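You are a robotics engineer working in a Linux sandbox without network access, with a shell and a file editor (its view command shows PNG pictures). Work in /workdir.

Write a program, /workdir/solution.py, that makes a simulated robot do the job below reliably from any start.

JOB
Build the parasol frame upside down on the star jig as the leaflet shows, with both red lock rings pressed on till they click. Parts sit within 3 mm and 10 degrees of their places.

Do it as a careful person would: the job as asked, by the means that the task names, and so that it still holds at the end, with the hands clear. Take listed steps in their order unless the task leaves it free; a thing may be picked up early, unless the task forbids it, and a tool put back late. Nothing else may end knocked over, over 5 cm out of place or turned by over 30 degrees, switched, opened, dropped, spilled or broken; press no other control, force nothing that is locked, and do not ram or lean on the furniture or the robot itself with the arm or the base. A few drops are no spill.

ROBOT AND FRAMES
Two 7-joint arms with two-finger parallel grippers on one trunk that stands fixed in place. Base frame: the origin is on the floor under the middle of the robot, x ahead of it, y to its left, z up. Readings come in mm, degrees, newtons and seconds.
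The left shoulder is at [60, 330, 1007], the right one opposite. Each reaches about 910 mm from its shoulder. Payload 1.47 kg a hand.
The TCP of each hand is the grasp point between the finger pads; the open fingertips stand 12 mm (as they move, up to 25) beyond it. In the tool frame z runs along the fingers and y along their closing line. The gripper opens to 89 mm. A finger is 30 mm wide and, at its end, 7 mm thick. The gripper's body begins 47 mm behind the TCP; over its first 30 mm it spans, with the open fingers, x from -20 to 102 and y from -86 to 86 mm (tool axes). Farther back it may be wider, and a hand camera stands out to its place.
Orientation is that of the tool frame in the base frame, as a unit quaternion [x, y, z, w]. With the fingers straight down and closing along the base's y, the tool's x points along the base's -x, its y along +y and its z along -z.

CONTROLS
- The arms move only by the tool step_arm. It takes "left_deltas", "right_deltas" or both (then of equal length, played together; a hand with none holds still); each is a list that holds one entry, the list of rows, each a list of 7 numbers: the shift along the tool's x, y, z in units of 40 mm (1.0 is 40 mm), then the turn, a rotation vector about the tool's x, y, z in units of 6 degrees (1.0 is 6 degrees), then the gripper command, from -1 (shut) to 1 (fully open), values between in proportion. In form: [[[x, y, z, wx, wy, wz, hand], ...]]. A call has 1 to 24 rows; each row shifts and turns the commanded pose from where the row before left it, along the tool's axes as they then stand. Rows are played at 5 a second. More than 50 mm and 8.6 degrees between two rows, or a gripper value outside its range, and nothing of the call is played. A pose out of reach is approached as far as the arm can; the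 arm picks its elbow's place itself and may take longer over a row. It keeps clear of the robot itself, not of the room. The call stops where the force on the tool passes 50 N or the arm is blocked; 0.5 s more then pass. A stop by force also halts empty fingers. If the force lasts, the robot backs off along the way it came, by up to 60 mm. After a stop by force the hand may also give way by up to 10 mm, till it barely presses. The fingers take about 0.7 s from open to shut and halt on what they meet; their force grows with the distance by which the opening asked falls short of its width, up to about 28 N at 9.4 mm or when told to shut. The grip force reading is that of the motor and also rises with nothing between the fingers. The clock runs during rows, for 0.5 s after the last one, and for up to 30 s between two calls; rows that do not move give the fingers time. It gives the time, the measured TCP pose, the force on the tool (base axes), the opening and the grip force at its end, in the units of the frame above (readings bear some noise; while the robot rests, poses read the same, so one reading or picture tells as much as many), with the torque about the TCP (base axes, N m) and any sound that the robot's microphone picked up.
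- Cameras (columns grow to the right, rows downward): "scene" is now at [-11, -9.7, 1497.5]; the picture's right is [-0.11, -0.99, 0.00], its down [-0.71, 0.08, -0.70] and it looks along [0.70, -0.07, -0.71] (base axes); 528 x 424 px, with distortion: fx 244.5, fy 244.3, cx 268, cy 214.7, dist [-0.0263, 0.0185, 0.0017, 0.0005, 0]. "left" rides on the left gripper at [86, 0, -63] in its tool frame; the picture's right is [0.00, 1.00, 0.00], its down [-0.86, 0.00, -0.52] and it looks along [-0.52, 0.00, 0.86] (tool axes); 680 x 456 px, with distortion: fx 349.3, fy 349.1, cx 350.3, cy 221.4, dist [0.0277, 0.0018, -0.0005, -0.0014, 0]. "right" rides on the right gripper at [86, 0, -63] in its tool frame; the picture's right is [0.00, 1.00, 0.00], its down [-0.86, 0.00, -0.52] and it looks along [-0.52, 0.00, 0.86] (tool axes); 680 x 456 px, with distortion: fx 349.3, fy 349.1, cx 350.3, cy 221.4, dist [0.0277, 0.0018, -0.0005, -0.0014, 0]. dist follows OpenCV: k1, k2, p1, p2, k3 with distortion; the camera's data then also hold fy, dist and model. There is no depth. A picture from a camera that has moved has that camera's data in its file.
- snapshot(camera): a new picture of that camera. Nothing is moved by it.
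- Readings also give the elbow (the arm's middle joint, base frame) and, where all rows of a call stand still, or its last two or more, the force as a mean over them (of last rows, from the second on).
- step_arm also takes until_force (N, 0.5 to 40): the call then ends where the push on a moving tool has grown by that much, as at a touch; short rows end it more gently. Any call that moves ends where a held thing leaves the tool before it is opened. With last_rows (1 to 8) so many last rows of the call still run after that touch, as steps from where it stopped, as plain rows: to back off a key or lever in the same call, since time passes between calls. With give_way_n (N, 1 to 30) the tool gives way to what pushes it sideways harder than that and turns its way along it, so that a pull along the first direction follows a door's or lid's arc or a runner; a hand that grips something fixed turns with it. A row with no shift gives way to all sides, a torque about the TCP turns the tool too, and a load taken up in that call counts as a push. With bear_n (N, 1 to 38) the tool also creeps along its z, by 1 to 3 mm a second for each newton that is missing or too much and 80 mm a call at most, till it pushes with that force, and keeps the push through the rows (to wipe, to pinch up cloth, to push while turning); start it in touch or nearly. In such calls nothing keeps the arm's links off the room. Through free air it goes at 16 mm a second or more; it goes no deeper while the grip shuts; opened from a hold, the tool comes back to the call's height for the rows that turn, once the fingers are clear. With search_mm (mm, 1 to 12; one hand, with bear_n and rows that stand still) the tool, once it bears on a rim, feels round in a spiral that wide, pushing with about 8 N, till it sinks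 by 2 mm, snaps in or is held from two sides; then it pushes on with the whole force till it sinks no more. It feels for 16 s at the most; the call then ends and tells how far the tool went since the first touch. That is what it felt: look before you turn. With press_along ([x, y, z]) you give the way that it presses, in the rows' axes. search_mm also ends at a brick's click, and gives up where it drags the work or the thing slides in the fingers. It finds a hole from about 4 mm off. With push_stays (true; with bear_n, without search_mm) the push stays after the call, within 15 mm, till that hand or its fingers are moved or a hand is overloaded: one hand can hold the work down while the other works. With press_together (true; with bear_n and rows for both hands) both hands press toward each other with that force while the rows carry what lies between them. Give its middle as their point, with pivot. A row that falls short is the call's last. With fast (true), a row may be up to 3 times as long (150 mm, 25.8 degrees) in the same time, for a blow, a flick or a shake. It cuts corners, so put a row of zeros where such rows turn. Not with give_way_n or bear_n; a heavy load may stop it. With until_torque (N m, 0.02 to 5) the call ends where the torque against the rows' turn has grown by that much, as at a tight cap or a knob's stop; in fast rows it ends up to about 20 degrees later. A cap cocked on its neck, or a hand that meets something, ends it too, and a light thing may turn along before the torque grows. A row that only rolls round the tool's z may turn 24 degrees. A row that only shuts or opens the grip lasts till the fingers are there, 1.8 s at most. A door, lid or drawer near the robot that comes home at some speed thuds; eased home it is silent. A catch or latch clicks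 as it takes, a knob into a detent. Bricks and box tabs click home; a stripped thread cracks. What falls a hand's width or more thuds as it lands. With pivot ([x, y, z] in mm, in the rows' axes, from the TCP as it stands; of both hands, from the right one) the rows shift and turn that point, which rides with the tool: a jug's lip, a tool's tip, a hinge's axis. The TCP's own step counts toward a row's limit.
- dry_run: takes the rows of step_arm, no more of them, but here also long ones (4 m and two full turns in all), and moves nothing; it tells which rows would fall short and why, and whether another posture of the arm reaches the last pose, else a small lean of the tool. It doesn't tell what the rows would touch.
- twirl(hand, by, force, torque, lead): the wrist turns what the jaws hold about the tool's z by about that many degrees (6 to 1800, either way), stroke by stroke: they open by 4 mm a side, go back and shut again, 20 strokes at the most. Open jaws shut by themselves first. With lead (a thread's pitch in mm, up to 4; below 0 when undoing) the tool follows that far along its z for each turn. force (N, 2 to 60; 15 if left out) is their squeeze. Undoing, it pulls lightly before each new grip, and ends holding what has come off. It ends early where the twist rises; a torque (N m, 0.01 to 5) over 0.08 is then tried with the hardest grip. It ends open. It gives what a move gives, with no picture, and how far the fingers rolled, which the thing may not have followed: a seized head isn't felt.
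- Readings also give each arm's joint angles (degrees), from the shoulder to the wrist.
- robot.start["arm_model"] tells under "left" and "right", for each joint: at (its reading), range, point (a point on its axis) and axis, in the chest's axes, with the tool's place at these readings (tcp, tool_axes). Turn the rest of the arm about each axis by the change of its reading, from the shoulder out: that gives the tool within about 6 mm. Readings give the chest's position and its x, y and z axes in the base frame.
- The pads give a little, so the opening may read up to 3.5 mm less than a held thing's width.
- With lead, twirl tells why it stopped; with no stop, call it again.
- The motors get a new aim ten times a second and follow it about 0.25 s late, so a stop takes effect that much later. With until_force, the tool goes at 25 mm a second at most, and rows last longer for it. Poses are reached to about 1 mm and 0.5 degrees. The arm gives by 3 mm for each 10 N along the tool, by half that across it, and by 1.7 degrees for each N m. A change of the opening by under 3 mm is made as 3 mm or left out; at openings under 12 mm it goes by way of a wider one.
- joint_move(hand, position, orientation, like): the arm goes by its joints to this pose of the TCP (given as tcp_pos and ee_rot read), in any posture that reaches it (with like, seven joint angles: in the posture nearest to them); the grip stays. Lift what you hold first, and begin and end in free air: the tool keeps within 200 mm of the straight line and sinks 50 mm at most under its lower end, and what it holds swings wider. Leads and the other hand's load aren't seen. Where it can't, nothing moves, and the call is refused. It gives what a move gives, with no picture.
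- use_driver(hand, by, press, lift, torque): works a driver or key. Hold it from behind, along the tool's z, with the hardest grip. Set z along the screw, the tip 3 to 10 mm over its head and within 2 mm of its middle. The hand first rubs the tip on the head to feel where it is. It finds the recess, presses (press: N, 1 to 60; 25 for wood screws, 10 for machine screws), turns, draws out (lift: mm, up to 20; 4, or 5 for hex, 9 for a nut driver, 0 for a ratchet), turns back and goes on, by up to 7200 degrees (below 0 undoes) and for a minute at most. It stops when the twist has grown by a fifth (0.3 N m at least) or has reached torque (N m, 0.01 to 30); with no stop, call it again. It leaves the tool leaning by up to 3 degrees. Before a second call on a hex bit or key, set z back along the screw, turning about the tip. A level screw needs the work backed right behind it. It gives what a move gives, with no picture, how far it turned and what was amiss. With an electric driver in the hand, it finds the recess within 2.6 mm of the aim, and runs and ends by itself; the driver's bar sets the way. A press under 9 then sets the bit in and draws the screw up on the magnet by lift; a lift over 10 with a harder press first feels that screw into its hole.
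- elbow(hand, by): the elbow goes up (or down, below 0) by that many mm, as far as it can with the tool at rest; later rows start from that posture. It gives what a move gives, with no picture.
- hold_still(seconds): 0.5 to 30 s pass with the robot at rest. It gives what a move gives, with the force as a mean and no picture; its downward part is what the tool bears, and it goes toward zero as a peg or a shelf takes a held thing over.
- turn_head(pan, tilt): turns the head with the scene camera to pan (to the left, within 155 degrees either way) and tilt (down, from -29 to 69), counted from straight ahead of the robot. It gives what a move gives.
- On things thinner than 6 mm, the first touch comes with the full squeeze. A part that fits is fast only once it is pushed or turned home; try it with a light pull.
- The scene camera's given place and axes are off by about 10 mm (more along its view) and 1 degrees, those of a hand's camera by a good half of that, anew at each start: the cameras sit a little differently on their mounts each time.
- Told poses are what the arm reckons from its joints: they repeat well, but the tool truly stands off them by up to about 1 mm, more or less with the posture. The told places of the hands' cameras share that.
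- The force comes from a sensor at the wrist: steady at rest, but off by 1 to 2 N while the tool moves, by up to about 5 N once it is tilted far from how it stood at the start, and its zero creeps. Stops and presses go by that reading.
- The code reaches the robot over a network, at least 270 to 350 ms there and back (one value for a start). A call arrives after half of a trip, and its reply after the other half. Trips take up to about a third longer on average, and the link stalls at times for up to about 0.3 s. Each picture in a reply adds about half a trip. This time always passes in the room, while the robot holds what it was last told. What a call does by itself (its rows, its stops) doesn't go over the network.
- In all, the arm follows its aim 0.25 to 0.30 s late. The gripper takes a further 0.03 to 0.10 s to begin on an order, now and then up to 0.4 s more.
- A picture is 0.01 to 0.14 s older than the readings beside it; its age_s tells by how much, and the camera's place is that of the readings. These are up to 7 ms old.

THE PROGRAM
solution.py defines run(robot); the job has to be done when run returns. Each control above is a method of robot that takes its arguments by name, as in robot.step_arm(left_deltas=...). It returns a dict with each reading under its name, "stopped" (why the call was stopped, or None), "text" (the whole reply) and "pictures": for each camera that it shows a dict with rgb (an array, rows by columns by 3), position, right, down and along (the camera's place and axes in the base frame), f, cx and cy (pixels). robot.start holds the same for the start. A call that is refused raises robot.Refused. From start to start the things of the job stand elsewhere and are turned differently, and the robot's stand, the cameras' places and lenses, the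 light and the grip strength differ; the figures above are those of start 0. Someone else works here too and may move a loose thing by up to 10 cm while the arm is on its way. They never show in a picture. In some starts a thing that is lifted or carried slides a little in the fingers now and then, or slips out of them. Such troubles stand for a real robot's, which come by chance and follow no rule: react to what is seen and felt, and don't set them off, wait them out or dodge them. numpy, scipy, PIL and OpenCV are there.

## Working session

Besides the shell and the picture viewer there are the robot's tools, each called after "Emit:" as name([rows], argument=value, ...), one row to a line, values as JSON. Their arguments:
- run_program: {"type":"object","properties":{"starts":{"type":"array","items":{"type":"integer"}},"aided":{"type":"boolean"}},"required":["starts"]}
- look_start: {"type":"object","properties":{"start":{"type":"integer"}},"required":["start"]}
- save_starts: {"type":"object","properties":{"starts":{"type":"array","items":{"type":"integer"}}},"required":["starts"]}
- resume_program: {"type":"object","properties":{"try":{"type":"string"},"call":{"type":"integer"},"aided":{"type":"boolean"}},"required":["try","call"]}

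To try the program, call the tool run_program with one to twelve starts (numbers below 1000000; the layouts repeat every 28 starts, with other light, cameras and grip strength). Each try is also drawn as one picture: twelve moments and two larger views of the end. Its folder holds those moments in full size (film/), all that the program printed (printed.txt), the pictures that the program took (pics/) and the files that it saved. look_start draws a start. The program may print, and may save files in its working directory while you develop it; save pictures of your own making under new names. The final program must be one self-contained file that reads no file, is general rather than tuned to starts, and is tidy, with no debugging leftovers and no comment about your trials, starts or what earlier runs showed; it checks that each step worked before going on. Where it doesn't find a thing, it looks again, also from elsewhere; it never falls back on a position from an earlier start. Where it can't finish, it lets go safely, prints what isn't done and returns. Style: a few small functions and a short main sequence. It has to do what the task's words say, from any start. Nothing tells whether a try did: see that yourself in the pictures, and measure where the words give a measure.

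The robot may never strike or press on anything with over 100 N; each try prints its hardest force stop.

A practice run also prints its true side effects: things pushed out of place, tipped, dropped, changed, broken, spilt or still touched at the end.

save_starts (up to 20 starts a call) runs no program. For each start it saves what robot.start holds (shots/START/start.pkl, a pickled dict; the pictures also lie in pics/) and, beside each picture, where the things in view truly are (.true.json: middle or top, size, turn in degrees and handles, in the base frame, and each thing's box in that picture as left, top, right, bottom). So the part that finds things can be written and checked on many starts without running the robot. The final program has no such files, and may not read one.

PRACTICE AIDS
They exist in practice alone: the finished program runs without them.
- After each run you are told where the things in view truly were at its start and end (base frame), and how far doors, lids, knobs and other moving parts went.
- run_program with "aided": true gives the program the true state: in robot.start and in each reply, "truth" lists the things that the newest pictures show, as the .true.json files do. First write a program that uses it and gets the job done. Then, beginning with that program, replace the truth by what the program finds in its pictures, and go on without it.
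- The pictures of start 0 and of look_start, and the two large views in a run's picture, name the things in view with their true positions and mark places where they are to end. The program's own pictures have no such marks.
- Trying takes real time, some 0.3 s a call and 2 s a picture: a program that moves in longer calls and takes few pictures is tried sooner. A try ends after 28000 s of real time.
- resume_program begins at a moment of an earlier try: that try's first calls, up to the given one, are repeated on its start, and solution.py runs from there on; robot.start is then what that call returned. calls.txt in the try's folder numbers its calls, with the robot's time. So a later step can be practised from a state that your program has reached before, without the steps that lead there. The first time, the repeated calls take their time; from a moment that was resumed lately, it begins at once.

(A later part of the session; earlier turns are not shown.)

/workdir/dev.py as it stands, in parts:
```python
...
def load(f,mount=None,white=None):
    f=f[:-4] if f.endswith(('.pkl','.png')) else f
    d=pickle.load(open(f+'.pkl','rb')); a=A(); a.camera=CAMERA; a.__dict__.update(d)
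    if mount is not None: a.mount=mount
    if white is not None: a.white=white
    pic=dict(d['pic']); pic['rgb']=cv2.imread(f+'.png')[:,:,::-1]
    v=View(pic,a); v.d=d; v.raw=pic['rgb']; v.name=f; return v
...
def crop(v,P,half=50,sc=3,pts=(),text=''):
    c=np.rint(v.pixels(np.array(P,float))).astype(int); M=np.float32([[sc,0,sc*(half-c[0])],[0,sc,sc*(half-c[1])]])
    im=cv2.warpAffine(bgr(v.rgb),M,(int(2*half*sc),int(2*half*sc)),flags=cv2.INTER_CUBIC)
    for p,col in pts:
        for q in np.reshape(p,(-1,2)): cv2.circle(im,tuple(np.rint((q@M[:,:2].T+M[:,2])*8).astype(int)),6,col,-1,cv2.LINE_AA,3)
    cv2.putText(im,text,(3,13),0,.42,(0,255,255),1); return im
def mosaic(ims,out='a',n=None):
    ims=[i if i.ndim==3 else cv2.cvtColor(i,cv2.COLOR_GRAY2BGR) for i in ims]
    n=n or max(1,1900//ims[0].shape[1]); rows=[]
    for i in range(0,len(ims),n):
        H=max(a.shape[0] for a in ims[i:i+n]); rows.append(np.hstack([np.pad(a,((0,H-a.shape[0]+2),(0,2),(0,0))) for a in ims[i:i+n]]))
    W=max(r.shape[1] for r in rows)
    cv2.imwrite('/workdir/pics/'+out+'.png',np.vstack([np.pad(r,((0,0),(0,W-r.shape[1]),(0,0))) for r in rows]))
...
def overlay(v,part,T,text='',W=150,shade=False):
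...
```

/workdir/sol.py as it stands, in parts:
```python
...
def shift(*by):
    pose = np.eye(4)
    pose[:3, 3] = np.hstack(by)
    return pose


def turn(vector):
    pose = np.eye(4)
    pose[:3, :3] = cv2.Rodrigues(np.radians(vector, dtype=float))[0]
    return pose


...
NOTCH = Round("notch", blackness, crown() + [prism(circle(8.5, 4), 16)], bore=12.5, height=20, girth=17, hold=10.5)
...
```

```bash
cd /workdir && cat src/d_rods.py src/e_rods.py src/f_main.py
```

```text
# ---------------------------------------------------------------- seeing ribs and stretchers

def steeliness(rgb):
    """High on a rib's dark grey, against wood, green and light grey alike."""
    return np.log(np.sqrt(rgb[..., 2] + 0.1) / (rgb[..., :2].max(-1) + 0.1))


def paleness(rgb):
    """High on white and silver, and nothing on wood, lit or not."""
    return rgb[..., 2] - 0.6 * rgb[..., 0]


def whiteness(rgb):
    return rgb.min(-1)


def along_rib(x):
    """Points on the middle line of a rib."""
    return np.stack([x, 0 * x, x ** 2 / 455], -1)


class Rod:
    """A rib or a stretcher. Its frame lies in its T-pin, with x along it and y along the pin, as it rests in its rack.

    shaft and ends are its marks in the rack; laid and far_marks are those on the jig. Its cues are (points, shade, width,
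    contrast): where streaks of that width show or, with a contrast below 0, do not. rack holds the tops of its rack.
    """

    def __init__(self, name, hub, hub_height, slope, shaft, ends, laid, far_marks, cues, middle, end, rest, girth, rack):
        self.name, self.hub, self.hub_height, self.slope, self.rest, self.girth = name, hub, hub_height, slope, rest, girth
        self.shaft, self.ends, self.marks, self.laid, self.far_marks, self.cues = shaft, ends, [shaft] + ends, laid, far_marks, cues
        self.middle, self.end = np.array(middle), np.array(end)
        self.rack = [(x, y, z) for x, z in rack for y in (-7, 7)]


def rib_shaft(x, shade):
    return Marks(along_rib(x), unit(along_rib(x + 1) - along_rib(x)), Y, shade, 0.1, width=3)


SHAFT = np.r_[26:68:4.0, 90:143:4.0]
POCKET, CAP = np.array([76.7, 0, 23.5]), np.array([149.4, 0, 49.4])
PIN = Marks([(0, -2.5, 0), (0, 2.5, 0)], Y, X, paleness, 0.05, width=1.6, run=0.5)
POCKET_END = Marks(POCKET + 6 * X, Y, X, brightness, 0.1, width=1.2, run=1)
CAP_EDGE = Marks([(146, -0.4, 47.5), (146, 0.4, 47.5)], Y, -X, brightness, 0.15, run=0.5)
RIB = Rod("rib", NOTCH, COLLAR, slope=0, shaft=rib_shaft(SHAFT, steeliness), ends=[PIN, POCKET_END, CAP_EDGE],
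          laid=[PIN, POCKET_END, rib_shaft(SHAFT - 8 * (SHAFT < 68), dimness)], far_marks=[POCKET_END],
          cues=[(along_rib(SHAFT[::2]), steeliness, 3, 0.2), (POCKET + 4 * X * [[-1], [1]], whiteness, 9, 0.33), (CAP[None], whiteness, 7, 0.65)],
          middle=(77.2, 0, 17), end=(140, 0, 43), rest=13.9, girth=3, rack=[(-7, 8), (17, 6), (132, 49), (141, 49)])
STRETCHER = Rod("stretcher", RUNNER, SHOULDER, slope=22,
                shaft=Marks(X * np.arange(6, 78, 3)[:, None], X, Y, paleness, 0.05, width=2.4),
                ends=[PIN, Marks(84.2 * X, Y, X, paleness, 0.08, run=0.5)],
                laid=[PIN, Marks(X * np.c_[[3, 5, 7, 9]], X, Y, paleness, 0.08, width=2.4, run=1)],
                far_marks=[Marks([(83, -0.5, 2.9), (83, 0.5, 2.9)], Y, X, brightness, 0.08, width=2, run=0.3),
                           Marks([(82.2, 0, 2.9)], X, Y, brightness, 0.07, width=1, run=0.5)],
                cues=[(X * np.arange(0, 83, 6.8)[:, None], paleness, 2.4, 0.12), (X * np.c_[[-14, -7, 91, 98]], paleness, 2.4, -0.12)],
                middle=(42, 0, 0), end=(83, 0, 0), rest=15.2, girth=2.4, rack=[(15, 3), (70, 3)])


def spot_rods(view, part, stance):
    """Rough poses of what looks like the part, when it lies as the stance has it but for its place and its yaw."""
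    below = np.r_[view.camera[:2, 3], carry(stance, part.middle)[2]]
    rgb, cues = view.plan(below, 300, 1)[0], []
    for points, shade, width, contrast in part.cues:
        image = blur(np.nan_to_num(shade(rgb), nan=np.nanmedian(shade(rgb))), width / 6)
        streaks = cv2.dilate(cv2.morphologyEx(image, cv2.MORPH_TOPHAT, np.ones((int(width) * 2 + 1,) * 2)), np.ones((3, 3)))
        image = blur(np.clip(2 * streaks / contrast - np.sign(contrast) + (contrast < 0), 0, 1).astype(np.float32), 1)
        cues.append((image, (points - part.middle) @ stance[:3, :3].T))

    def seen(image, offset):
        """The image where a point at this offset from the part's middle shows, for each place of that middle."""
        zoom = 1 / (1 - offset[2] / (view.camera[2, 3] - below[2]))
        return cv2.warpAffine(image, np.c_[2 * zoom * np.eye(2), 300 + zoom * (offset[:2] - 280)], best.shape, flags=cv2.WARP_INVERSE_MAP)

    best, yaws = np.zeros((2, 281, 281), np.float32)
    for yaw in range(0, 360, 2):
        score = np.prod([sum(seen(image, offset) for offset in carry(turn(Z * yaw), offsets)) / len(offsets) for image, offsets in cues], 0)
        yaws[score > best], best = yaw, np.maximum(best, score)
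    poses = []
    for row, column in sorted(np.argwhere((best > 0.4) & (best == cv2.dilate(best, np.ones((5, 5))))), key=lambda at: -best[tuple(at)]):
        pose = shift(below + [2 * column - 280, 2 * row - 280, 0]) @ turn(Z * yaws[row, column])
        if all(length(place_of(pose - other)) > 12 for other in poses):
            poses.append(pose)
    lie = shift(-place_of(stance)) @ stance @ shift(-part.middle)
    return [[pose @ turn(Z * way) @ lie for way in ([0] if part is RIB else [0, 180])] for pose in poses[:12]]


def match(view, part, pose):
    """The share of the part's shaft, and of its ends, that the view shows at this pose."""
    return (agreeing(view, pose, [part.shaft]) / len(part.shaft.points),
            agreeing(view, pose, part.ends, 1.2) / sum(len(marks.points) for marks in part.ends))


def shown(view, part, pose):
    shaft, ends = match(view, part, pose)
    return shaft > 0.6 and ends > 0.35


def find_rods(view, part, level):
    """The poses of the parts of this kind that rest in the view."""
    found = []
    for ways in spot_rods(view, part, shift(Z * level)):
        poses = [fit_marks([view], part.marks, pose, [4, 4, 0, 0, 0, 6], (5, 3, 2)) for pose in ways]
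        pose = max(poses, key=lambda pose: sum(match(view, part, pose)))
        if shown(view, part, pose):
            found.append(pose)
    return found
# ---------------------------------------------------------------- handling ribs and stretchers

PINCH = along_rib(np.array(105))        # about where the pads hold a rib


def rod_seat(part, spoke):
    """A rod's place in the jig's frame."""
    return turn(Z * 60 * spoke) @ shift(10.9, 0, part.hub_height + 7.3) @ turn(Y * part.slope)


def rod_grip(arm, part, pose, spoke):
    """The easiest way to bring a rod to its seat: the hand's pose on it, and how it is tilted when it is let go.

    The hand may cant away from the jig to take a stretcher, which then turns square between the pads.
    """
    if part is RIB:
        grips = [(shift(along_rib(np.array(88 + pitch / 4)) - 9 * Z) @ hand(0, pitch), abs(pitch - 10)) for pitch in range(-10, 31, 5)]
    else:
        grips = [(shift(38, 0, -8) @ hand(0, pitch), abs(pitch - 30)) for pitch in range(20, 51, 5)]
    lifts, cants = (range(2, 27, 6), [0]) if part is RIB else ([2], [0, -10, 10])
    tops, ways = obstacles(arm), []
    for (grip, lean), lift, roll, cant in itertools.product(grips, lifts, (0, -5, 5), cants):
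        grasp, tilt = turn(X * cant) @ grip @ shift(-CORNER), turn(Y * -lift) @ turn(unit(part.end) * roll)
        place = arm.jig @ rod_seat(part, spoke) @ tilt @ grip @ shift(-CORNER)
        strain = max(map(arm.strain, (pose @ grasp, shift(Z * 70) @ pose @ grasp, place, shift(Z * 20) @ place)))
        if strain < 0.97 and clearance(place, part.girth, tops[:1]) > 8:
            crowd = crowding(pose @ grasp, 15, tops[tops[:, 2] > carry(pose @ grasp, CORNER)[2] + 25])
            odd = lift / 10 + abs(roll) / 4 + abs(cant) / 20 + lean / 40
            ways.append((strain ** 2 + odd + crowd + tried(arm, pose @ grasp, 8), grasp, tilt))
    if not ways:
        raise Trouble("its place is out of reach")
    return min(ways, key=lambda way: way[0])[1:]


def racked_rods(arm, part):
    """The poses of the rods that rest in their rack, the nearest to the jig first."""
    arm.robot.tag = "find " + part.name  # dev
    for lookout in lookouts(arm):
        rods = find_rods(arm.look_at(lookout, 330), part, arm.jig[2, 3] + part.rest)
        rods = [pose for pose in rods if length(place_of(pose - arm.jig)) > 100]
        if rods:
            return sorted(rods, key=lambda pose: length(place_of(pose - arm.jig)))
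    raise Trouble("none was found")


def squared(held):
    """A rod's pose in the hand, once the pads have centred it and set it square."""
    return shift(place_of(held) * [1, 0, 1]) @ turn(Y * -bearing(held[::2, 0])) @ turn(X * 180)


def close_on_rod(arm, part, pose):
    """Looks again from just above a rod in its rack. Returns its pose."""
    arm.robot.tag = "pre " + part.name  # dev
    view = arm.look()
    seen = fit_marks([view], part.marks, pose, [4, 4, 0, 0, 0, 3], (7, 4, 2))
    log('pre', six(inv(pose) @ seen), match(view, part, seen))
    if not shown(view, part, seen):
        raise Trouble("it has moved")
    return seen


def off_centre(view, opening):
    """How far the shut fingers stand to one side, by their outline."""
    view.free[:] = 1
    edges = [Marks([(15, side * (opening / 2 + 6.8), z) for z in range(12, 21, 2)], Z, side * Y, darkness, 0.1) for side in (-1, 1)]
    return (inv(view.tool) @ fit_marks([view], edges, view.tool, 2 * np.eye(6)[1], (3, 2)))[1, 3]


def cap_angle(view, pose):
    """The turn about the fingers' pads that takes a held rib from this pose to where the view shows its cap's tongue."""
    poses = [pose @ shift(Y * aside) for aside in (-0.9, -0.45, 0, 0.45, 0.9)]
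    turns = [inv(pose) @ fit_marks([view], [CAP_EDGE], pose, 10 * np.eye(6)[4], (10, 3), PINCH) for pose in poses]
    return sorted(rotation_of(each)[1] for each in turns)[1]


def rod_in_hand(arm, part, taken, first_view, view):
    """Where a rod sits in the fingers now. A rib may have sagged between them since the first view."""
    held = shift(Y * off_centre(view, arm.opening)) @ taken
    sag = cap_angle(view, view.tool @ held) - cap_angle(first_view, first_view.tool @ held) if part is RIB else 0
    log('in hand', held[1, 3], sag)
    return held @ shift(PINCH) @ turn(Y * sag) @ shift(-PINCH) if abs(sag) > 1.2 else held


def hooked(arm, out):
    """Whether the held rod's pin withstands a light pull outwards."""
    seated, free = arm.aim, arm.force
    for way in (3.2, 4.4, 5.6):
        arm.go(shift(way * out) @ seated, step=1.2)
        pull = (free - arm.force) @ out
        if pull > 2.3:
            break
    log('  pull', pull, way)
    arm.go(seated, step=5)
    return pull > 2.3


def lay(arm, part, held, seat, out):
    """Lowers the held rod into the slot over its seat. A hub that has turned is met where it is, and turned back."""
    swing = -arm.hub_yaw * 15 / part.end[0] if abs(arm.hub_yaw) > 3.5 else 0
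    askew = seat @ shift(part.end) @ turn(Z * swing) @ shift(-part.end)
    F = seat  # dev
    arm.go(shift(Z * 10.5 + 1.5 * out) @ askew @ inv(held), step=10)
    arm.settle(shift(Z * 7.5) @ askew @ inv(held), place_of(held))
    log('  pin ', place_of(arm.pose @ held - F) @ np.c_[out, np.cross(Z, out), Z], arm.force, swing)
    arm.feel(shift(-13 * Z) @ arm.aim, 4, step=1.2)
    log('  down', place_of(arm.pose @ held - F) @ np.c_[out, np.cross(Z, out), Z], arm.force)
    if swing:
        arm.go(seat @ inv(askew) @ arm.aim, step=1)


def insert(arm, part, taken, first_view, spoke, tilt):
    """Carries the held rod to its spoke, lays it in, a little aside each time till its pin is hooked, and lets go."""
    arm.robot.tag = f"high {part.name} {spoke}"  # dev
    seat = rod_seat(part, spoke) @ tilt
    arm.travel(arm.aloft(arm.jig @ seat @ inv(taken)))
    out, across = (sight_jig(arm, arm.look()) @ turn(Z * 60 * spoke))[:3, :2].T
    for aside in (0 * out, -2 * out, 2 * out, 1.5 * across, -1.5 * across, -4 * out, 4 * out, 0 * out):
        arm.go(shift(Z * (30 if part is RIB else 21) + 1.5 * out) @ arm.jig @ seat @ inv(taken), step=30)
        arm.robot.tag, arm.robot.extra = f"inhand {part.name} {spoke}", dict(held=taken, S=seat)  # dev
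        view = arm.look()
        jig = sight_jig(arm, view)
        held = rod_in_hand(arm, part, taken, first_view, view)
        steeper = turn(Y * min(rotation_of(inv(taken) @ held)[1], 0))       # spares the hand a turn
        lay(arm, part, held, shift(aside) @ jig @ seat @ steeper, out)
        if hooked(arm, out):
            break
    arm.fingers(13)
    arm.lift(40)


def bring_rod(arm, part, spoke, astray):
    """Takes a rod from the rack, or the one that lies astray on the spoke, and lays it in."""
    pose = racked_rods(arm, part)[0] if astray is None else astray
    grasp, tilt = rod_grip(arm, part, pose, spoke)
    log('plan', six(grasp), six(tilt))
    arm.grip = 32 if astray is None else 15
    arm.travel(shift(Z * 45) @ pose @ grasp)
    if astray is None:
        pose = close_on_rod(arm, part, pose)
    arm.grip = 15
    shut_on(arm, part.girth, pose @ grasp, 2)
    taken = squared(inv(arm.taken_at) @ pose)
    arm.robot.tag, arm.robot.extra = f"shut {part.name} {spoke}", dict(held=taken)  # dev
    first_view = arm.look()
    first_view.free[:] = 1
    if astray is not None and pose[2, 3] < arm.jig[2, 3] + part.hub_height:
        arm.go(arm.jig @ shift(8 * SPOKES[spoke, 0]) @ inv(arm.jig) @ arm.aim, step=4)      # out from under the hub
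    arm.lift(60)
    insert(arm, part, taken, first_view, spoke, tilt)


def spoke_views(arm, part, spoke):
    """Looks down on a spoke from above and from either side. The views come in the jig's frame."""
    arm.robot.tag = f"after {part.name} {spoke}"  # dev
    seat = arm.jig @ rod_seat(part, spoke)
    middle, across = carry(seat, 35 * X), seat[:3, 1]
    for aside in np.array([0, 80, -80]) * np.copysign(1, across @ (arm.shoulder - middle)):
        view = arm.look_at(middle + aside * across - abs(aside) / 3 * heading(arm.azimuth(middle)), 225)
        view.camera = inv(sight_jig(arm, view)) @ view.camera
        yield view


def on_spoke(arm, part, spoke):
    """Whether a rod sits where it belongs; and its pose, if there is one on this spoke at all. Notes how the hub has turned."""
    seat, views = rod_seat(part, spoke), []
    for view in spoke_views(arm, part, spoke):
        views.append(view)
        pose = fit_marks(views, part.laid, seat, [4, 0, 0, 0, 5, 3], (7, 4, 2), part.end)
        shares = [agreeing(view, pose, part.laid, 1) / sum(len(marks.points) for marks in part.laid) for view in views]
        home = (sum(share > 0.35 for share in shares) > 1 and (abs(place_of(inv(seat) @ pose)) < 3.3).all()
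                and any(agreeing(view, pose, part.far_marks, 1.5) for view in views))
        log('on_spoke', place_of(inv(seat) @ pose), np.array(shares), [agreeing(view, pose, part.far_marks, 1.5) for view in views])
        if home:
            break
    arm.hub_yaw = wrap(bearing(fit_on_post(views, np.eye(4), part.hub, part.hub_height, 0, [1, 0.8])[0][:, 0]), 60)
    log('hub_yaw', arm.hub_yaw)
    return home, arm.jig @ pose if max(shares) > 0.45 and length(place_of(pose - seat)) < 25 else None
# ---------------------------------------------------------------- the job

def let_go(arm):
    """Puts back what the hand still holds, opens it and lifts it clear."""
    if arm.grip == 0 and arm.opening > 0.8:
        with contextlib.suppress(Trouble, arm.robot.Refused):
            arm.travel(shift(Z * 30) @ arm.taken_at)
        arm.feel(shift(Z * min(arm.taken_at[2, 3] - arm.aim[2, 3], 0)) @ arm.aim, 3, step=3)
    arm.fingers(min(max(arm.opening + 10, arm.grip), OPEN))
    arm.reach(arm.aloft(arm.aim), step=20)


def persist(arm, name, attempt, times):
    """Makes the attempt till it works. After a trouble it lets go and makes sure of the jig."""
    for _ in range(times):
        try:
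            if attempt():
                return
        except (Trouble, arm.robot.Refused) as trouble:
            print(f"{name}: {trouble}")
            log('TROUBLE', name, trouble)
            let_go(arm)
            try:
                arm.robot.tag = "check"  # dev
                sight_jig(arm, arm.look_at(place_of(arm.jig), 330))
            except Trouble:
                find_jig(arm)
    raise Trouble(f"{name}: no attempt worked")


def install(arm, part, seat):
    """Brings a part to its seat, again and again till it is seen there."""
    bring, inspect = (bring_rod, on_spoke) if isinstance(part, Rod) else (bring_round, on_post)

    def attempt():
        home, astray = (False, None) if arm.taken_at is None else inspect(arm, part, seat)
        return home or bring(arm, part, seat, astray)

    arm.taken_at = None
    persist(arm, part.name, attempt, 10)


def lock(arm, height):
    persist(arm, "lock ring", lambda: press(arm, height) or True, 3)


def begin(arm, other, rod):
    """Gets the other arm out of the way, and finds the jig and the rack."""
    other.park()
    find_jig(arm)
    arm.racked = [carry(pose, rod.rack) for pose in racked_rods(arm, rod)]


def steps(arm, other, rod):
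    """One tier of the frame, as (what it is, step, its arguments)."""
    hub, height = rod.hub, rod.hub_height
    return [(f"finding the jig with the {arm.side} arm", begin, arm, other, rod), (hub.name, install, arm, hub, height),
            *((f"{rod.name} {spoke + 1}", install, arm, rod, spoke) for spoke in range(6)),
            (f"ring on the {hub.name}", install, arm, RING, height + CROWN), (f"locking the {hub.name}", lock, arm, height + CROWN)]


def run(robot):
    left, right = Arm(robot, "left"), Arm(robot, "right")
    to_do = steps(left, right, RIB) + steps(right, left, STRETCHER)
    to_do = robot.prepare(to_do, left, right)  # dev
    try:
        while to_do:
            _, step, *arguments = to_do[0]
            step(*arguments)
            robot.done(to_do[0], left, right)  # dev
            to_do.pop(0)
    except (Trouble, robot.Refused) as trouble:
        print(f"Stopped at {trouble}. Not done:", ", ".join(name for name, *_ in to_do))
    for arm in (left, right):
        with contextlib.suppress(Trouble, robot.Refused):
            arm.park()
```

```bash
cd /workdir && cat dev.py wrapper.py rep.py mkfinal.py build.sh solution.py; ls runs | tail -20; ls runs/048_start8 runs/048_start8/* | head -60
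```

```text
"""dev helpers: recording robot, view loading, drawing"""
import sys,pickle,os,time,glob,json
sys.path.insert(0,'/workdir')
import numpy as np, cv2
import sol
from sol import *
np.set_printoptions(precision=2,suppress=True,linewidth=170)
LOG=[]
def log(*a):
    with open('log.txt','a') as f: print(*a,file=f)
class Rec:
    """wraps robot; logs calls"""
    Refused=None; extra=None; tag=''
    def __init__(s,robot): s._r=robot; s.start=robot.start; s.Refused=robot.Refused; s.n=0; s.truth=None; s.last=robot.start; s.npic=0
    def __getattr__(s,name):
        f=getattr(s._r,name)
        def g(**kw):
            r=f(**kw); s.n+=1
            if r.get('truth'): s.truth=r['truth']
            if name not in('snapshot','dry_run'):
                s.last=r
                h='left' if ('left_deltas' in kw or kw.get('hand')=='left') else 'right'
                rows=kw.get(h+'_deltas',[[]])[0]
                snd=[l for l in r['text'].split('\n') if 'sound' in l.lower() or 'snap' in l.lower() or 'click' in l.lower() or 'thud' in l.lower()]
                log(f"#{s.n} {name} {h} n={len(rows)}",{k:v for k,v in kw.items() if 'deltas' not in k} or '',f"t={r['clock']}",r[h+'_tcp_pos'],'F',r[h+'_ft_force'],'w',r[h+'_width'],'gf',r[h+'_finger_force'],'j',[round(j) for j in r[h+'_joint angles']],(r['stopped'] or '')[:60],snd or '')
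            return r
        return g
_look=Arm.look
def look(self):
    r=self.robot.snapshot(camera=self.side); pic=r['pictures'][self.side]
    v=View(pic,self); n=self.robot.npic; self.robot.npic+=1; v.n=n
    tag=getattr(self.robot,'tag','')
    cv2.imwrite(f'v{n:03d}.png',pic['rgb'][:,:,::-1])
    pickle.dump(dict(pic={k:x for k,x in pic.items() if k!='rgb'},side=self.side,camera=self.camera,mount=self.mount,white=self.white,pose=self.pose,opening=self.opening,truth=r.get('truth'),tag=tag,call=self.robot.n,jig=getattr(self,'jig',None),extra=getattr(self.robot,'extra',None)),open(f'v{n:03d}.pkl','wb'))
    log(f"#{self.robot.n} look v{n:03d} {self.side} {tag}")
    return v
Arm.look=look
class A: pass
def load(f,mount=None,white=None):
    f=f[:-4] if f.endswith(('.pkl','.png')) else f
    d=pickle.load(open(f+'.pkl','rb')); a=A(); a.camera=CAMERA; a.__dict__.update(d)
    if mount is not None: a.mount=mount
    if white is not None: a.white=white
    pic=dict(d['pic']); pic['rgb']=cv2.imread(f+'.png')[:,:,::-1]
    v=View(pic,a); v.d=d; v.raw=pic['rgb']; v.name=f; return v
def views(run,tag=None):
    out=[]
    for f in sorted(glob.glob(run+'/v[0-9]*.pkl')):
        d=pickle.load(open(f,'rb'))
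        if tag is None or d['tag'].startswith(tag): out.append(load(f))
    return out
def bgr(rgb,gain=170,gam=.75): return (255*np.clip(np.nan_to_num(rgb[:,:,::-1],nan=.0)*gain/255,0,1)**gam).astype(np.uint8).copy()
def crop(v,P,half=50,sc=3,pts=(),text=''):
    c=np.rint(v.pixels(np.array(P,float))).astype(int); M=np.float32([[sc,0,sc*(half-c[0])],[0,sc,sc*(half-c[1])]])
    im=cv2.warpAffine(bgr(v.rgb),M,(int(2*half*sc),int(2*half*sc)),flags=cv2.INTER_CUBIC)
    for p,col in pts:
        for q in np.reshape(p,(-1,2)): cv2.circle(im,tuple(np.rint((q@M[:,:2].T+M[:,2])*8).astype(int)),6,col,-1,cv2.LINE_AA,3)
    cv2.putText(im,text,(3,13),0,.42,(0,255,255),1); return im
def mosaic(ims,out='a',n=None):
    ims=[i if i.ndim==3 else cv2.cvtColor(i,cv2.COLOR_GRAY2BGR) for i in ims]
    n=n or max(1,1900//ims[0].shape[1]); rows=[]
    for i in range(0,len(ims),n):
        H=max(a.shape[0] for a in ims[i:i+n]); rows.append(np.hstack([np.pad(a,((0,H-a.shape[0]+2),(0,2),(0,0))) for a in ims[i:i+n]]))
    W=max(r.shape[1] for r in rows)
    cv2.imwrite('/workdir/pics/'+out+'.png',np.vstack([np.pad(r,((0,0),(0,W-r.shape[1]),(0,0))) for r in rows]))
def six(T): return np.r_[place_of(T),rotation_of(T)]
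def things(truth,name):
    t=truth['things'] if isinstance(truth,dict) else truth
    return [x for x in t if name in x['name']]
def overlay(v,part,T,text='',W=150,shade=False):
    corner,size,shown,valid=part.patch(v,T); sc=W/size
    g=(np.stack(np.meshgrid(range(W),range(W)),-1)+.5)/sc-.5+corner
    im=bgr(cv2.remap(v.rgb,g.astype(np.float32),None,cv2.INTER_CUBIC),gam=.55)
    if shade: im=cv2.cvtColor(cv2.resize((shown[...,0]*130+shown[...,1]*130+~valid[...,0]*60).clip(0,255).astype(np.uint8),(W,W),interpolation=cv2.INTER_CUBIC),cv2.COLOR_GRAY2BGR)
    f=cv2.resize(part.draw(v,T,corner,size),(W*2,W*2),interpolation=cv2.INTER_LINEAR)
    if shade<2:
      for o,col in ((f[...,1]>.5,(255,255,0)),(f.sum(2)>.5,(0,255,255))):
        for c in cv2.findContours(o.astype(np.uint8),cv2.RETR_LIST,cv2.CHAIN_APPROX_NONE)[0]: cv2.polylines(im,[c*4],True,col,1,cv2.LINE_AA,3)
    cv2.putText(im,text,(2,11),0,.38,(255,255,255),1); return im
PARTS={'notch':NOTCH,'runner':RUNNER,'ring':RING}
sol.log=log; sol.six=six
def tr(R,name,near=None):
    t=things(R.truth,name) if R.truth else []
    if near is not None and t: t=[min(t,key=lambda t:length(np.array(t['centre'])-near))]
    return [(t['centre'],t['yaw'],t.get('tilt'),t['foot_top_z']) for t in t]
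def save(R,name,*arms):
    pickle.dump((R.n,[{k:v for k,v in a.__dict__.items() if k!='robot'} for a in arms]),open(name+'.ck','wb')); log('CHECK',name,R.n)
def restore(R,f,*arms):
    n,ds=pickle.load(open('/workdir/runs/'+f+'.ck','rb')); R.n=n
    for a,d in zip(arms,ds): a.__dict__.update(d)
import traceback
class Dev(Rec):
    """hooks used by the '# dev' lines"""
    first=0; last_step=99; ck=None; skip=()
    def offsets(s,part,spoke): return [(0,0)]
    def prepare(s,todo,L,Rt):
        if s.ck: restore(s,s.ck,L,Rt)
        return [t for i,t in enumerate(todo) if s.first<=i<=s.last_step and i not in s.skip]
    def done(s,step,L,Rt):
        name,f,a,*r=step
        if f is install:
            part,k=r
            if isinstance(part,Rod):
                S=a.jig@rod_seat(part,k); t=tr(s,part.name,carry(S,part.middle))
                if t: t=t[0]; log('RES',name,carry(inv(a.jig@turn(Z*60*k)),t[0]).round(1),t[3],round(wrap(t[1]-bearing(S[:,0]))),t[2],'hubs',s.hubs())
            else: log('RES',name,tr(s,part.name,carry(a.jig,Z*k)),'hubs',s.hubs())
        if name in('notch','rib 6','locking the notch','runner','stretcher 6'): save(s,name.replace(' ',''),L,Rt)
    def hubs(s):
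        if not s.truth or not things(s.truth,'jig'): return
        j=things(s.truth,'jig')[0]
        return [round(wrap(t['yaw']-j['yaw'],60)) for n in('notch','runner') for t in things(s.truth,n) if length(np.array(t['centre'][:2])-j['centre'][:2])<5]
def go(R):
    try: sol.run(R)
    except Exception as e: print('CRASH',repr(e)[:100]); log('CRASH',traceback.format_exc())

def droppy(R,times,seed=0,names=('notch','runner')):
    """lets hubs slip on purpose during the carry"""
    rng=np.random.default_rng(seed); rows0=Arm.rows; R.drops=times
    def rows(self,poses):
        r=rows0(self,poses)
        if R.drops and self.grip==0 and R.tag.split()[0]=='inhand' and R.tag.split()[1] in names and len(r)>6 and self.opening>10 and poses[-1][2,3]>900:
            k=rng.integers(1,len(r)-3); R.drops-=1; log('DROP',k,len(r),place_of(poses[k]))
            for i in(k,k+1): r[i][6]=2*(self.opening+5)/OPEN-1
        return r
    Arm.rows=rows
    lg=sol.let_go
    def let_go(arm):
        lg(arm); t=R._r.snapshot(camera='scene').get('truth'); R.n+=1
        log('LIES',[(x['name'],x['centre'],x.get('tilt')) for n in names for x in things(t,n)])
    sol.let_go=let_go

def toppler(R,pitches,names=('notch','runner'),seed=0):
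    """puts a hub down on its side on purpose instead of threading it"""
    th=sol.thread; left=list(pitches); rng=np.random.default_rng(seed)
    def thread(arm,part,held,height):
        if part.name not in names or not left: return th(arm,part,held,height)
        p=left.pop(0); side=arm.outward
        P=place_of(arm.jig)+rng.uniform([-150,20*side,0][:3] if side>0 else [-150,-190,0],[-40,190,0] if side>0 else [-40,-20,0])
        P[0]=max(P[0],420); P[2]=840
        yaw=arm.azimuth(P)+rng.uniform(-110,110)
        arm.travel(shift(P[:2],930)@hand(yaw,p[0])@turn(Z*p[1])); arm.reach(shift(-Z*40)@arm.aim); arm.fingers(45); arm.lost_at=place_of(arm.aim); arm.lift(50)
    sol.thread=thread
    ex=sol.examine_round
    def examine_round(arm,part,place):
        r=ex(arm,part,place); log('   TRUE',tr(R,part.name,place), None if r[0] is None else place_of(r[0]@part.middle)); return r
    sol.examine_round=examine_round
import sys; sys.path.insert(0,'/workdir')
from dev import *
def run(robot):
    go(Dev(robot))
import sys,glob,re
for run in sorted(glob.glob('runs/'+sys.argv[1]+'*'),key=lambda r:int(r.split('start')[1])):
    L=open(run+'/log.txt').read().split('\n'); out=[]; tries=0
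    for l in L:
        if l.startswith(('in hand','thread')): tries+=1
        if l.startswith('RES'):
            m=re.search(r'hubs (.*)',l); name=l[4:].split('[')[0].strip().replace('stretcher ','s').replace('rib ','r').replace('ring on the ','R')
            out.append(name+('' if tries==1 else f'x{tries}')); tries=0; hubs=m.group(1)
        if l.startswith(('TROUBLE','CRASH')): out.append('<'+l[8:70]+'>')
        if l.startswith('REFUSED'): out.append('~')
        if l.startswith('snap'): out.append('snap '+l.split()[1]+' '+l.split()[-1])
        if 'thud' in l: out.append('THUD')
    pulls=' '.join(f"{float(l.split()[1]):.0f}"+{'3.2':'','4.4':"'",'5.6':'"'}[l.split()[2]] for l in L if l.startswith('  pull'))
    sag=[round(float(l.split()[3])) for l in L if l.startswith('in hand')]
    print(run[5:],' '.join(out),'hubs',hubs,'pull',pulls,'sag',[s for s in sag if s],'jm',sum('joint_move' in l for l in L))
import re,sys
out=[]
for l in open('sol.py').read().split('\n'):
    if l.rstrip().endswith('# dev') or l.lstrip().startswith('log('): continue
    out.append(l)
open('final.py','w').write('\n'.join(out))
#!/bin/bash
cd /workdir; python3 - <<'P'
import glob
open('sol.py','w').write('\n\n'.join(open(f).read() for f in sorted(glob.glob('src/[a-z]_*.py'))))
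P
import sys; sys.path.insert(0,'/workdir')
from dev import *
def run(robot):
    R=Dev(robot); R.last_step=1; toppler(R,[(45,180),(80,180),(45,0)],seed=int(robot.start['left_tcp_pos'][0])); go(R)
040_start30
040_start35
040_start44
040_start45
040_start51
040_start53
041_start53
042_start35
043_start30
044_start53
044_start71
044_start75
044_start76
045_start77
046_start77
047_start1
047_start22
047_start6
048_start26
048_start8
runs/048_start8/calls.txt
runs/048_start8/film.png
runs/048_start8/log.txt
runs/048_start8/printed.txt
runs/048_start8/solution.py
runs/048_start8/v000.pkl
runs/048_start8/v000.png
runs/048_start8/v001.pkl
runs/048_start8/v001.png
runs/048_start8/v002.pkl
runs/048_start8/v002.png
runs/048_start8/v003.pkl
runs/048_start8/v003.png
runs/048_start8/v004.pkl
runs/048_start8/v004.png
runs/048_start8/v005.pkl
runs/048_start8/v005.png
runs/048_start8/v006.pkl
runs/048_start8/v006.png
runs/048_start8/v007.pkl
runs/048_start8/v007.png
runs/048_start8/v008.pkl
runs/048_start8/v008.png
runs/048_start8/v009.pkl
runs/048_start8/v009.png
runs/048_start8/v010.pkl
runs/048_start8/v010.png
runs/048_start8/v011.pkl
runs/048_start8/v011.png
runs/048_start8/v012.pkl
runs/048_start8/v012.png
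runs/048_start8/v013.pkl
runs/048_start8/v013.png
runs/048_start8/v014.pkl
runs/048_start8/v014.png
runs/048_start8/v015.pkl
runs/048_start8/v015.png
runs/048_start8/v016.pkl
runs/048_start8/v016.png
runs/048_start8/v017.pkl
runs/048_start8/v017.png
runs/048_start8/v018.pkl
runs/048_start8/v018.png
runs/048_start8/v019.pkl
runs/048_start8/v019.png
runs/048_start8/v020.pkl
runs/048_start8/v020.png
runs/048_start8/v021.pkl
runs/048_start8/v021.png
runs/048_start8/v022.pkl
runs/048_start8/v022.png
runs/048_start8/v023.pkl
runs/048_start8/v023.png
runs/048_start8/v024.pkl
runs/048_start8/v024.png
runs/048_start8/v025.pkl
runs/048_start8/v025.png
runs/048_start8/v026.pkl
runs/048_start8/v026.png
runs/048_start8/v027.pkl
```

```bash
cd /workdir && ./build.sh && python3 mkfinal.py && cp final.py solution.py && python3 -c "import solution" && wc -l solution.py && grep -n "examine\|TRUE\|TROUBLE\|look v" runs/048_start8/log.txt | head -50
```

```text
1298 solution.py
5:#5 look v000 left over
7:#7 look v001 left cal
10:#10 look v002 left cal
12:#12 look v003 left cal
14:#14 look v004 left cal
18:#16 look v005 left find rib
20:#18 look v006 left find notch
23:#21 look v007 left find notch
26:#24 look v008 left find notch
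31:#29 look v009 left find notch
32:examine [392.23 373.82 742.87 -14.13   3.12  28.36] 14.31926673811066 0.10691966
33:   TRUE [([392.0, 377.0, 752.0], 88.0, 17, [738.0, 767.0])] [392.15 376.29 753.97]
37:#33 look v010 left pre notch
42:TROUBLE notch the fingers are empty
46:#40 look v011 left check
48:#42 look v012 left find notch
51:#45 look v013 left find notch
54:#48 look v014 left find notch
57:#51 look v015 left find notch
58:examine [452.39 430.94 740.74   1.29   0.23 -11.75] 1.3049672755490536 0.06725568
59:   TRUE [([453.0, 431.0, 750.0], 108.0, 0, [740.0, 760.0])] [452.38 430.78 750.33]
62:#54 look v016 left pre notch
75:#66 look v017 left after notch
80:#70 look v018 left find notch
83:#73 look v019 left find notch
86:#76 look v020 left find notch
89:#79 look v021 left find notch
90:examine [423.58 -29.19 745.61   2.94  -0.86  -9.93] 3.0544359192990176 0.10697877
91:   TRUE [([424.0, -29.0, 756.0], -130.0, 0, [746.0, 766.0])] [423.43 -29.56 755.93]
94:#82 look v022 left pre notch
112:#98 look v023 left after notch
115:#100 look v024 left find notch
118:#103 look v025 left find notch
121:#106 look v026 left find notch
124:#109 look v027 left find notch
125:examine [ 310.38  -47.04  752.69   41.04 -157.47   34.39] 152.54047802112447 0.4458156
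126:   TRUE [([311.0, -49.0, 750.0], -89.0, 0, [740.0, 760.0])] None
128:#111 look v028 left find notch
130:#113 look v029 left find notch
132:#115 look v030 left find notch
134:#117 look v031 left find notch
136:#119 look v032 left find notch
138:#121 look v033 left find notch
141:#124 look v034 left find notch
144:#127 look v035 left find notch
147:#130 look v036 left find notch
148:examine [ 310.94  -48.98  750.56  -40.98 -161.7    11.24] 165.0585025999276 0.44664204
149:   TRUE [([311.0, -49.0, 750.0], -89.0, 0, [740.0, 760.0])] None
151:#132 look v037 left find notch
154:#135 look v038 left find notch
```

Emit:
run_program(starts=[78])

```text
start 78: the program ran to its end; ended at 1188 s after 572 calls; force stops 0; side effects: none; picture: runs/049_start78/film.png
truly, at the start (base frame, mm): star jig middle [615.0, -15.0, 797.0], turned -90.0 degrees; wide notch middle [451.0, 230.0, 750.0], turned 123.0 degrees; wide runner middle [442.0, -353.0, 758.0], turned -115.0 degrees; curved rib middle [625.0, 340.0, 785.0], turned 0.0 degrees; silver stretcher middle [626.0, -235.0, 761.0], turned 5.0 degrees; curved rib middle [625.0, 314.0, 785.0], turned 0.0 degrees; silver stretcher middle [628.0, -261.0, 761.0], turned 5.0 degrees; curved rib middle [625.0, 288.0, 785.0], turned 0.0 degrees; silver stretcher middle [630.0, -287.0, 761.0], turned 5.0 degrees; curved rib middle [625.0, 262.0, 785.0], turned 0.0 degrees; silver stretcher middle [632.0, -313.0, 761.0], turned 5.0 degrees; curved rib middle [625.0, 236.0, 785.0], turned 0.0 degrees; silver stretcher middle [635.0, -339.0, 761.0], turned 5.0 degrees; curved rib middle [625.0, 210.0, 785.0], turned 0.0 degrees; silver stretcher middle [637.0, -365.0, 761.0], turned 5.0 degrees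; red lock ring middle [620.0, 232.0, 753.0], turned -92.0 degrees
truly, at the end (base frame, mm): star jig middle [615.0, -15.0, 797.0], turned -90.0 degrees; wide notch middle [616.0, -15.0, 770.0], turned -148.0 degrees; wide runner middle [615.0, -15.0, 826.0], turned -147.0 degrees; curved rib middle [690.0, -58.0, 793.0], turned -30.0 degrees; silver stretcher middle [657.0, 10.0, 800.0], turned 30.0 degrees; curved rib middle [615.0, -101.0, 792.0], turned -90.0 degrees; silver stretcher middle [615.0, 33.0, 800.0], turned 90.0 degrees; curved rib middle [542.0, -58.0, 792.0], turned -150.0 degrees; silver stretcher middle [573.0, 8.0, 800.0], turned 150.0 degrees; curved rib middle [541.0, 27.0, 792.0], turned 150.0 degrees; silver stretcher middle [573.0, -40.0, 800.0], turned -150.0 degrees; curved rib middle [615.0, 70.0, 792.0], turned 90.0 degrees; silver stretcher middle [615.0, -64.0, 800.0], turned -90.0 degrees; curved rib middle [689.0, 28.0, 793.0], turned 30.0 degrees; silver stretcher middle [658.0, -40.0, 800.0], turned -30.0 degrees; red lock ring middle [616.0, -15.0, 775.0], turned -115.0 degrees
notch: it has moved
```

View /workdir/runs/049_start78/film.png

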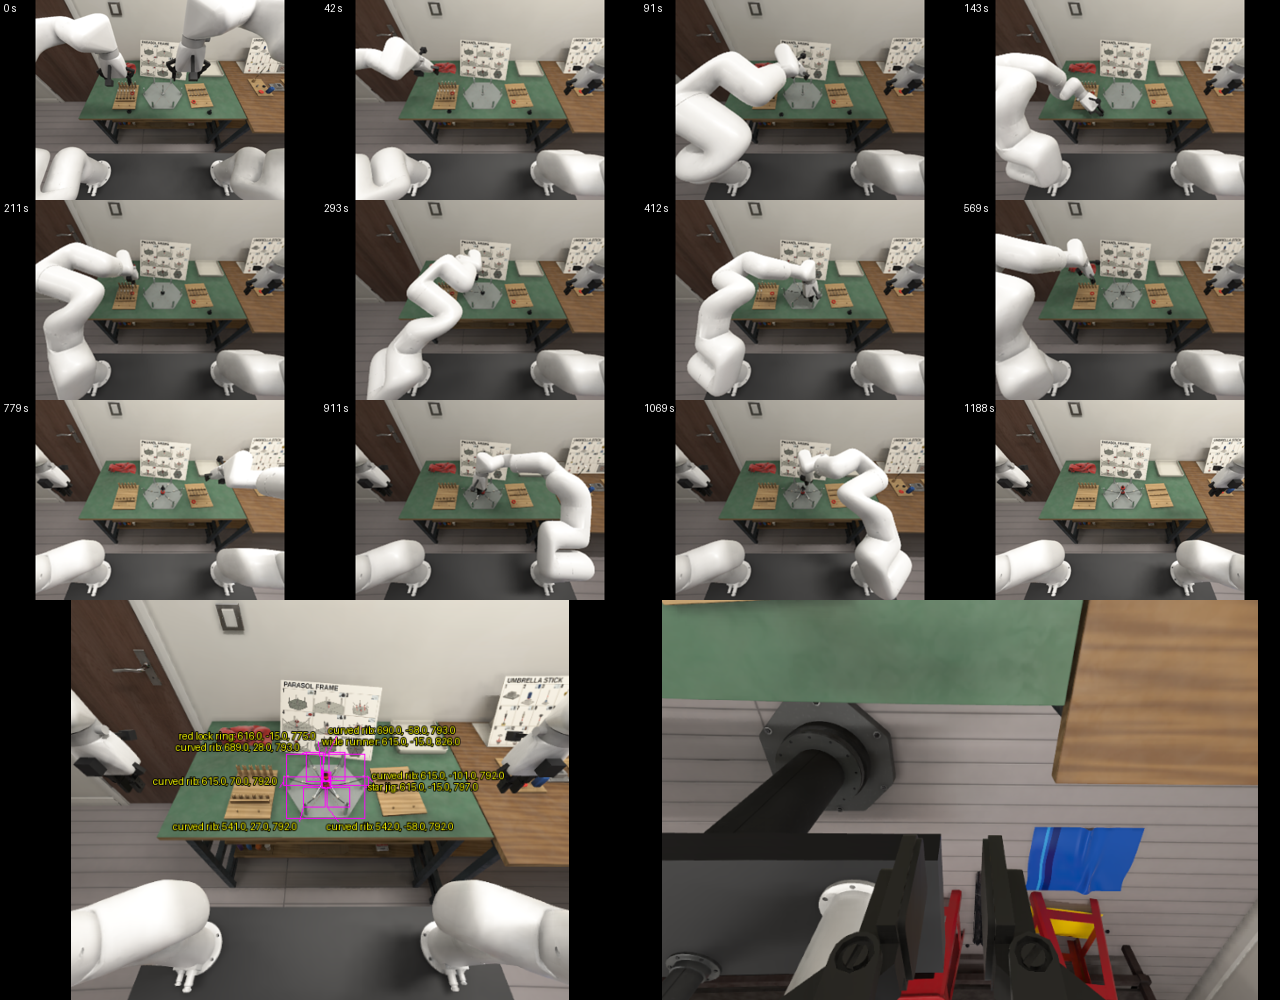

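```bash
cd /workdir && cp solution.py old/final_049.py && grep -c . runs/049_start78/calls.txt; grep -i "snap\b\|click" runs/049_start78/calls.txt | head; head -5 runs/049_start78/calls.txt | cut -c1-200; python3 - <<'P'
from dev import *
vs=[load(f'runs/048_start8/v{n:03d}') for n in (25,26,27)]
P0=np.array([311,-49,750.])
ims=[crop(v,P0,70,3) for v in vs]
T=shift(311,-49,740.4)@turn(Z*-89)
ims+= [overlay(v,NOTCH,T,W=420,shade=2) for v in vs]
mosaic(ims,n=3)
P
```

```text
572
1 5.6 s step_arm
2 7.7 s step_arm
3 13.4 s step_arm
4 14.8 s step_arm
5 15.3 s snapshot
```

```bash
cd /workdir && ls -l --time-style=full-iso runs/049_start78 runs/049_start78/pics | awk '{print $7,$9}' | sed -n '1,14p;$p'; ls -l --time-style=full-iso final.py solution.py; ls runs/049_start78/pics | wc -l; uptime; ps aux --sort=-%cpu | head -5 | cut -c1-200; ls -ld --time-style=full-iso runs/04[4-9]*
```

```text
 
 
00:00:00.000000000 calls.txt
06:07:52.328065950 film
00:00:00.000000000 film.png
06:05:49.241029570 pics
05:31:07.811960560 printed.txt
05:29:06.812243860 solution.py
 
 
 
00:00:00.000000000 000_left.json
00:00:00.000000000 000_left.png
00:00:00.000000000 000_right.json
00:00:00.000000000 615_right.png
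-rw-r--r-- 1 agent agent 62866 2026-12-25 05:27:25.648910346 +0000 final.py
-rw-r--r-- 1 agent agent 62866 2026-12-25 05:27:25.655060255 +0000 solution.py
282
 06:08:22 up 14:57,  0 users,  load average: 0.13, 0.04, 0.01
USER       PID %CPU %MEM    VSZ   RSS TTY      STAT START   TIME COMMAND
root         1  0.3  0.3  65920 13884 ?        S<Ll Dec24   3:23 /process_api --firecracker-init --addr 0.0.0.0:2024 --max-ws-buffer-size 32768 --block-local-connections --log-vsock-port 5002 --contro
root      8608  0.3  0.0      0     0 ?        I    00:53   1:00 [kdamond.0]
root     11029  0.0  0.0      0     0 ?        I    04:18   0:01 [kworker/1:0-events]
drwxr-xr-x 4 agent agent 12288 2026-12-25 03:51:13.471673993 +0000 runs/044_start53
drwxr-xr-x 4 agent agent 12288 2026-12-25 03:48:06.199665040 +0000 runs/044_start71
drwxr-xr-x 4 agent agent 12288 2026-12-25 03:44:10.819653788 +0000 runs/044_start75
drwxr-xr-x 4 agent agent 12288 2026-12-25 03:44:51.159655716 +0000 runs/044_start76
drwxr-xr-x 4 agent agent  4096 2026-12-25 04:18:48.835753130 +0000 runs/045_start77
drwxr-xr-x 4 agent agent  4096 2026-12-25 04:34:05.855796969 +0000 runs/046_start77
drwxr-xr-x 4 agent agent  4096 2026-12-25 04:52:53.431850875 +0000 runs/047_start1
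drwxr-xr-x 4 agent agent  4096 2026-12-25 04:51:16.639846247 +0000 runs/047_start22
drwxr-xr-x 4 agent agent  4096 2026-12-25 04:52:22.583849400 +0000 runs/047_start6
drwxr-xr-x 4 agent agent  4096 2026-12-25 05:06:14.635889177 +0000 runs/048_start26
drwxr-xr-x 4 agent agent 12288 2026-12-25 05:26:10.703946357 +0000 runs/048_start8
drwxr-xr-x 4 agent agent  4096 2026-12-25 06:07:52.400065953 +0000 runs/049_start78
```

View /workdir/pics/a.png

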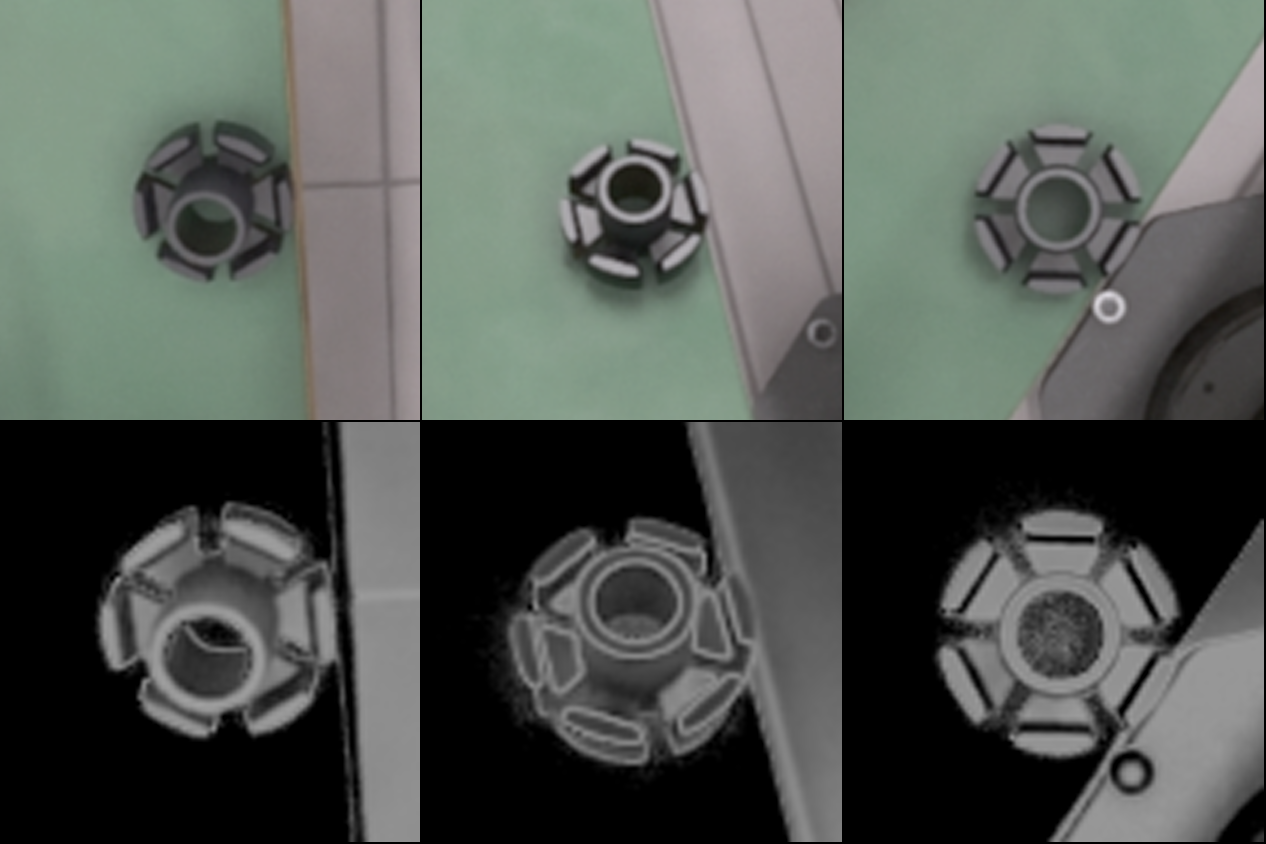

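```bash
cd /workdir && for d in runs/03[4-9]* runs/04*; do s=$(stat -c %y $d/solution.py | cut -c12-19); f=$(ls $d/v000.png 2>/dev/null && true); a=$( [ -n "$f" ] && stat -c %y $d/v000.png | cut -c12-19); e=$( [ -f $d/log.txt ] && stat -c %y $d/log.txt | cut -c12-19); echo $d sol $s first $a last $e views $(ls $d/v*.png 2>/dev/null | wc -l) calls $(wc -l < $d/calls.txt); done
```

```text
runs/034_start18 sol 00:06:24 first 00:06:40 last 00:25:42 views 112 calls 420
runs/034_start23 sol 00:06:19 first 00:06:36 last 00:35:39 views 134 calls 550
runs/034_start27 sol 00:06:21 first 00:06:40 last 00:34:23 views 126 calls 518
runs/034_start9 sol 00:06:20 first 00:06:40 last 00:34:02 views 126 calls 522
runs/035_start18 sol 00:39:43 first 00:53:17 last 00:53:22 views 2 calls 324
runs/036_start18 sol 00:54:54 first 00:55:11 last 00:55:30 views 2 calls 330
runs/037_start18 sol 00:57:48 first 00:58:01 last 00:58:09 views 2 calls 324
runs/038_start18 sol 00:59:11 first 00:59:23 last 01:00:09 views 5 calls 334
runs/039_start18 sol 01:03:02 first 01:15:59 last 01:28:11 views 50 calls 514
runs/040_start30 sol 01:33:09 first 01:33:31 last 02:11:19 views 146 calls 654
runs/040_start35 sol 01:33:08 first 01:33:28 last 02:22:15 views 180 calls 831
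runs/040_start44 sol 01:33:09 first 01:33:30 last 02:06:03 views 131 calls 557
runs/040_start45 sol 01:33:09 first 01:33:32 last 02:04:09 views 126 calls 524
runs/040_start51 sol 01:34:17 first 01:34:42 last 02:03:27 views 126 calls 505
runs/040_start53 sol 01:34:17 first 01:34:39 last 01:53:39 views 69 calls 355
runs/041_start53 sol 02:32:35 first last 02:33:07 views 0 calls 16
runs/042_start35 sol 02:35:31 first 02:56:20 last 02:58:38 views 8 calls 536
runs/043_start30 sol 03:00:35 first 03:10:42 last 03:12:46 views 13 calls 323
runs/044_start53 sol 03:14:52 first 03:15:06 last 03:50:23 views 151 calls 631
runs/044_start71 sol 03:14:51 first 03:15:06 last 03:47:11 views 132 calls 578
runs/044_start75 sol 03:14:51 first 03:15:08 last 03:43:12 views 129 calls 520
runs/044_start76 sol 03:14:51 first 03:15:07 last 03:43:39 views 132 calls 557
runs/045_start77 sol 03:57:58 first last views 0 calls 405
runs/046_start77 sol 04:19:50 first 04:31:20 last 04:33:36 views 16 calls 309
runs/047_start1 sol 04:43:01 first 04:43:15 last 04:52:30 views 71 calls 234
runs/047_start22 sol 04:43:01 first 04:43:16 last 04:50:51 views 47 calls 183
runs/047_start6 sol 04:43:01 first 04:43:15 last 04:51:56 views 69 calls 219
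runs/048_start26 sol 04:58:43 first 04:58:57 last 05:05:53 views 32 calls 144
runs/048_start8 sol 04:58:42 first 04:58:58 last 05:25:06 views 180 calls 519
runs/049_start78 sol 05:29:06 first last views 0 calls 572
```

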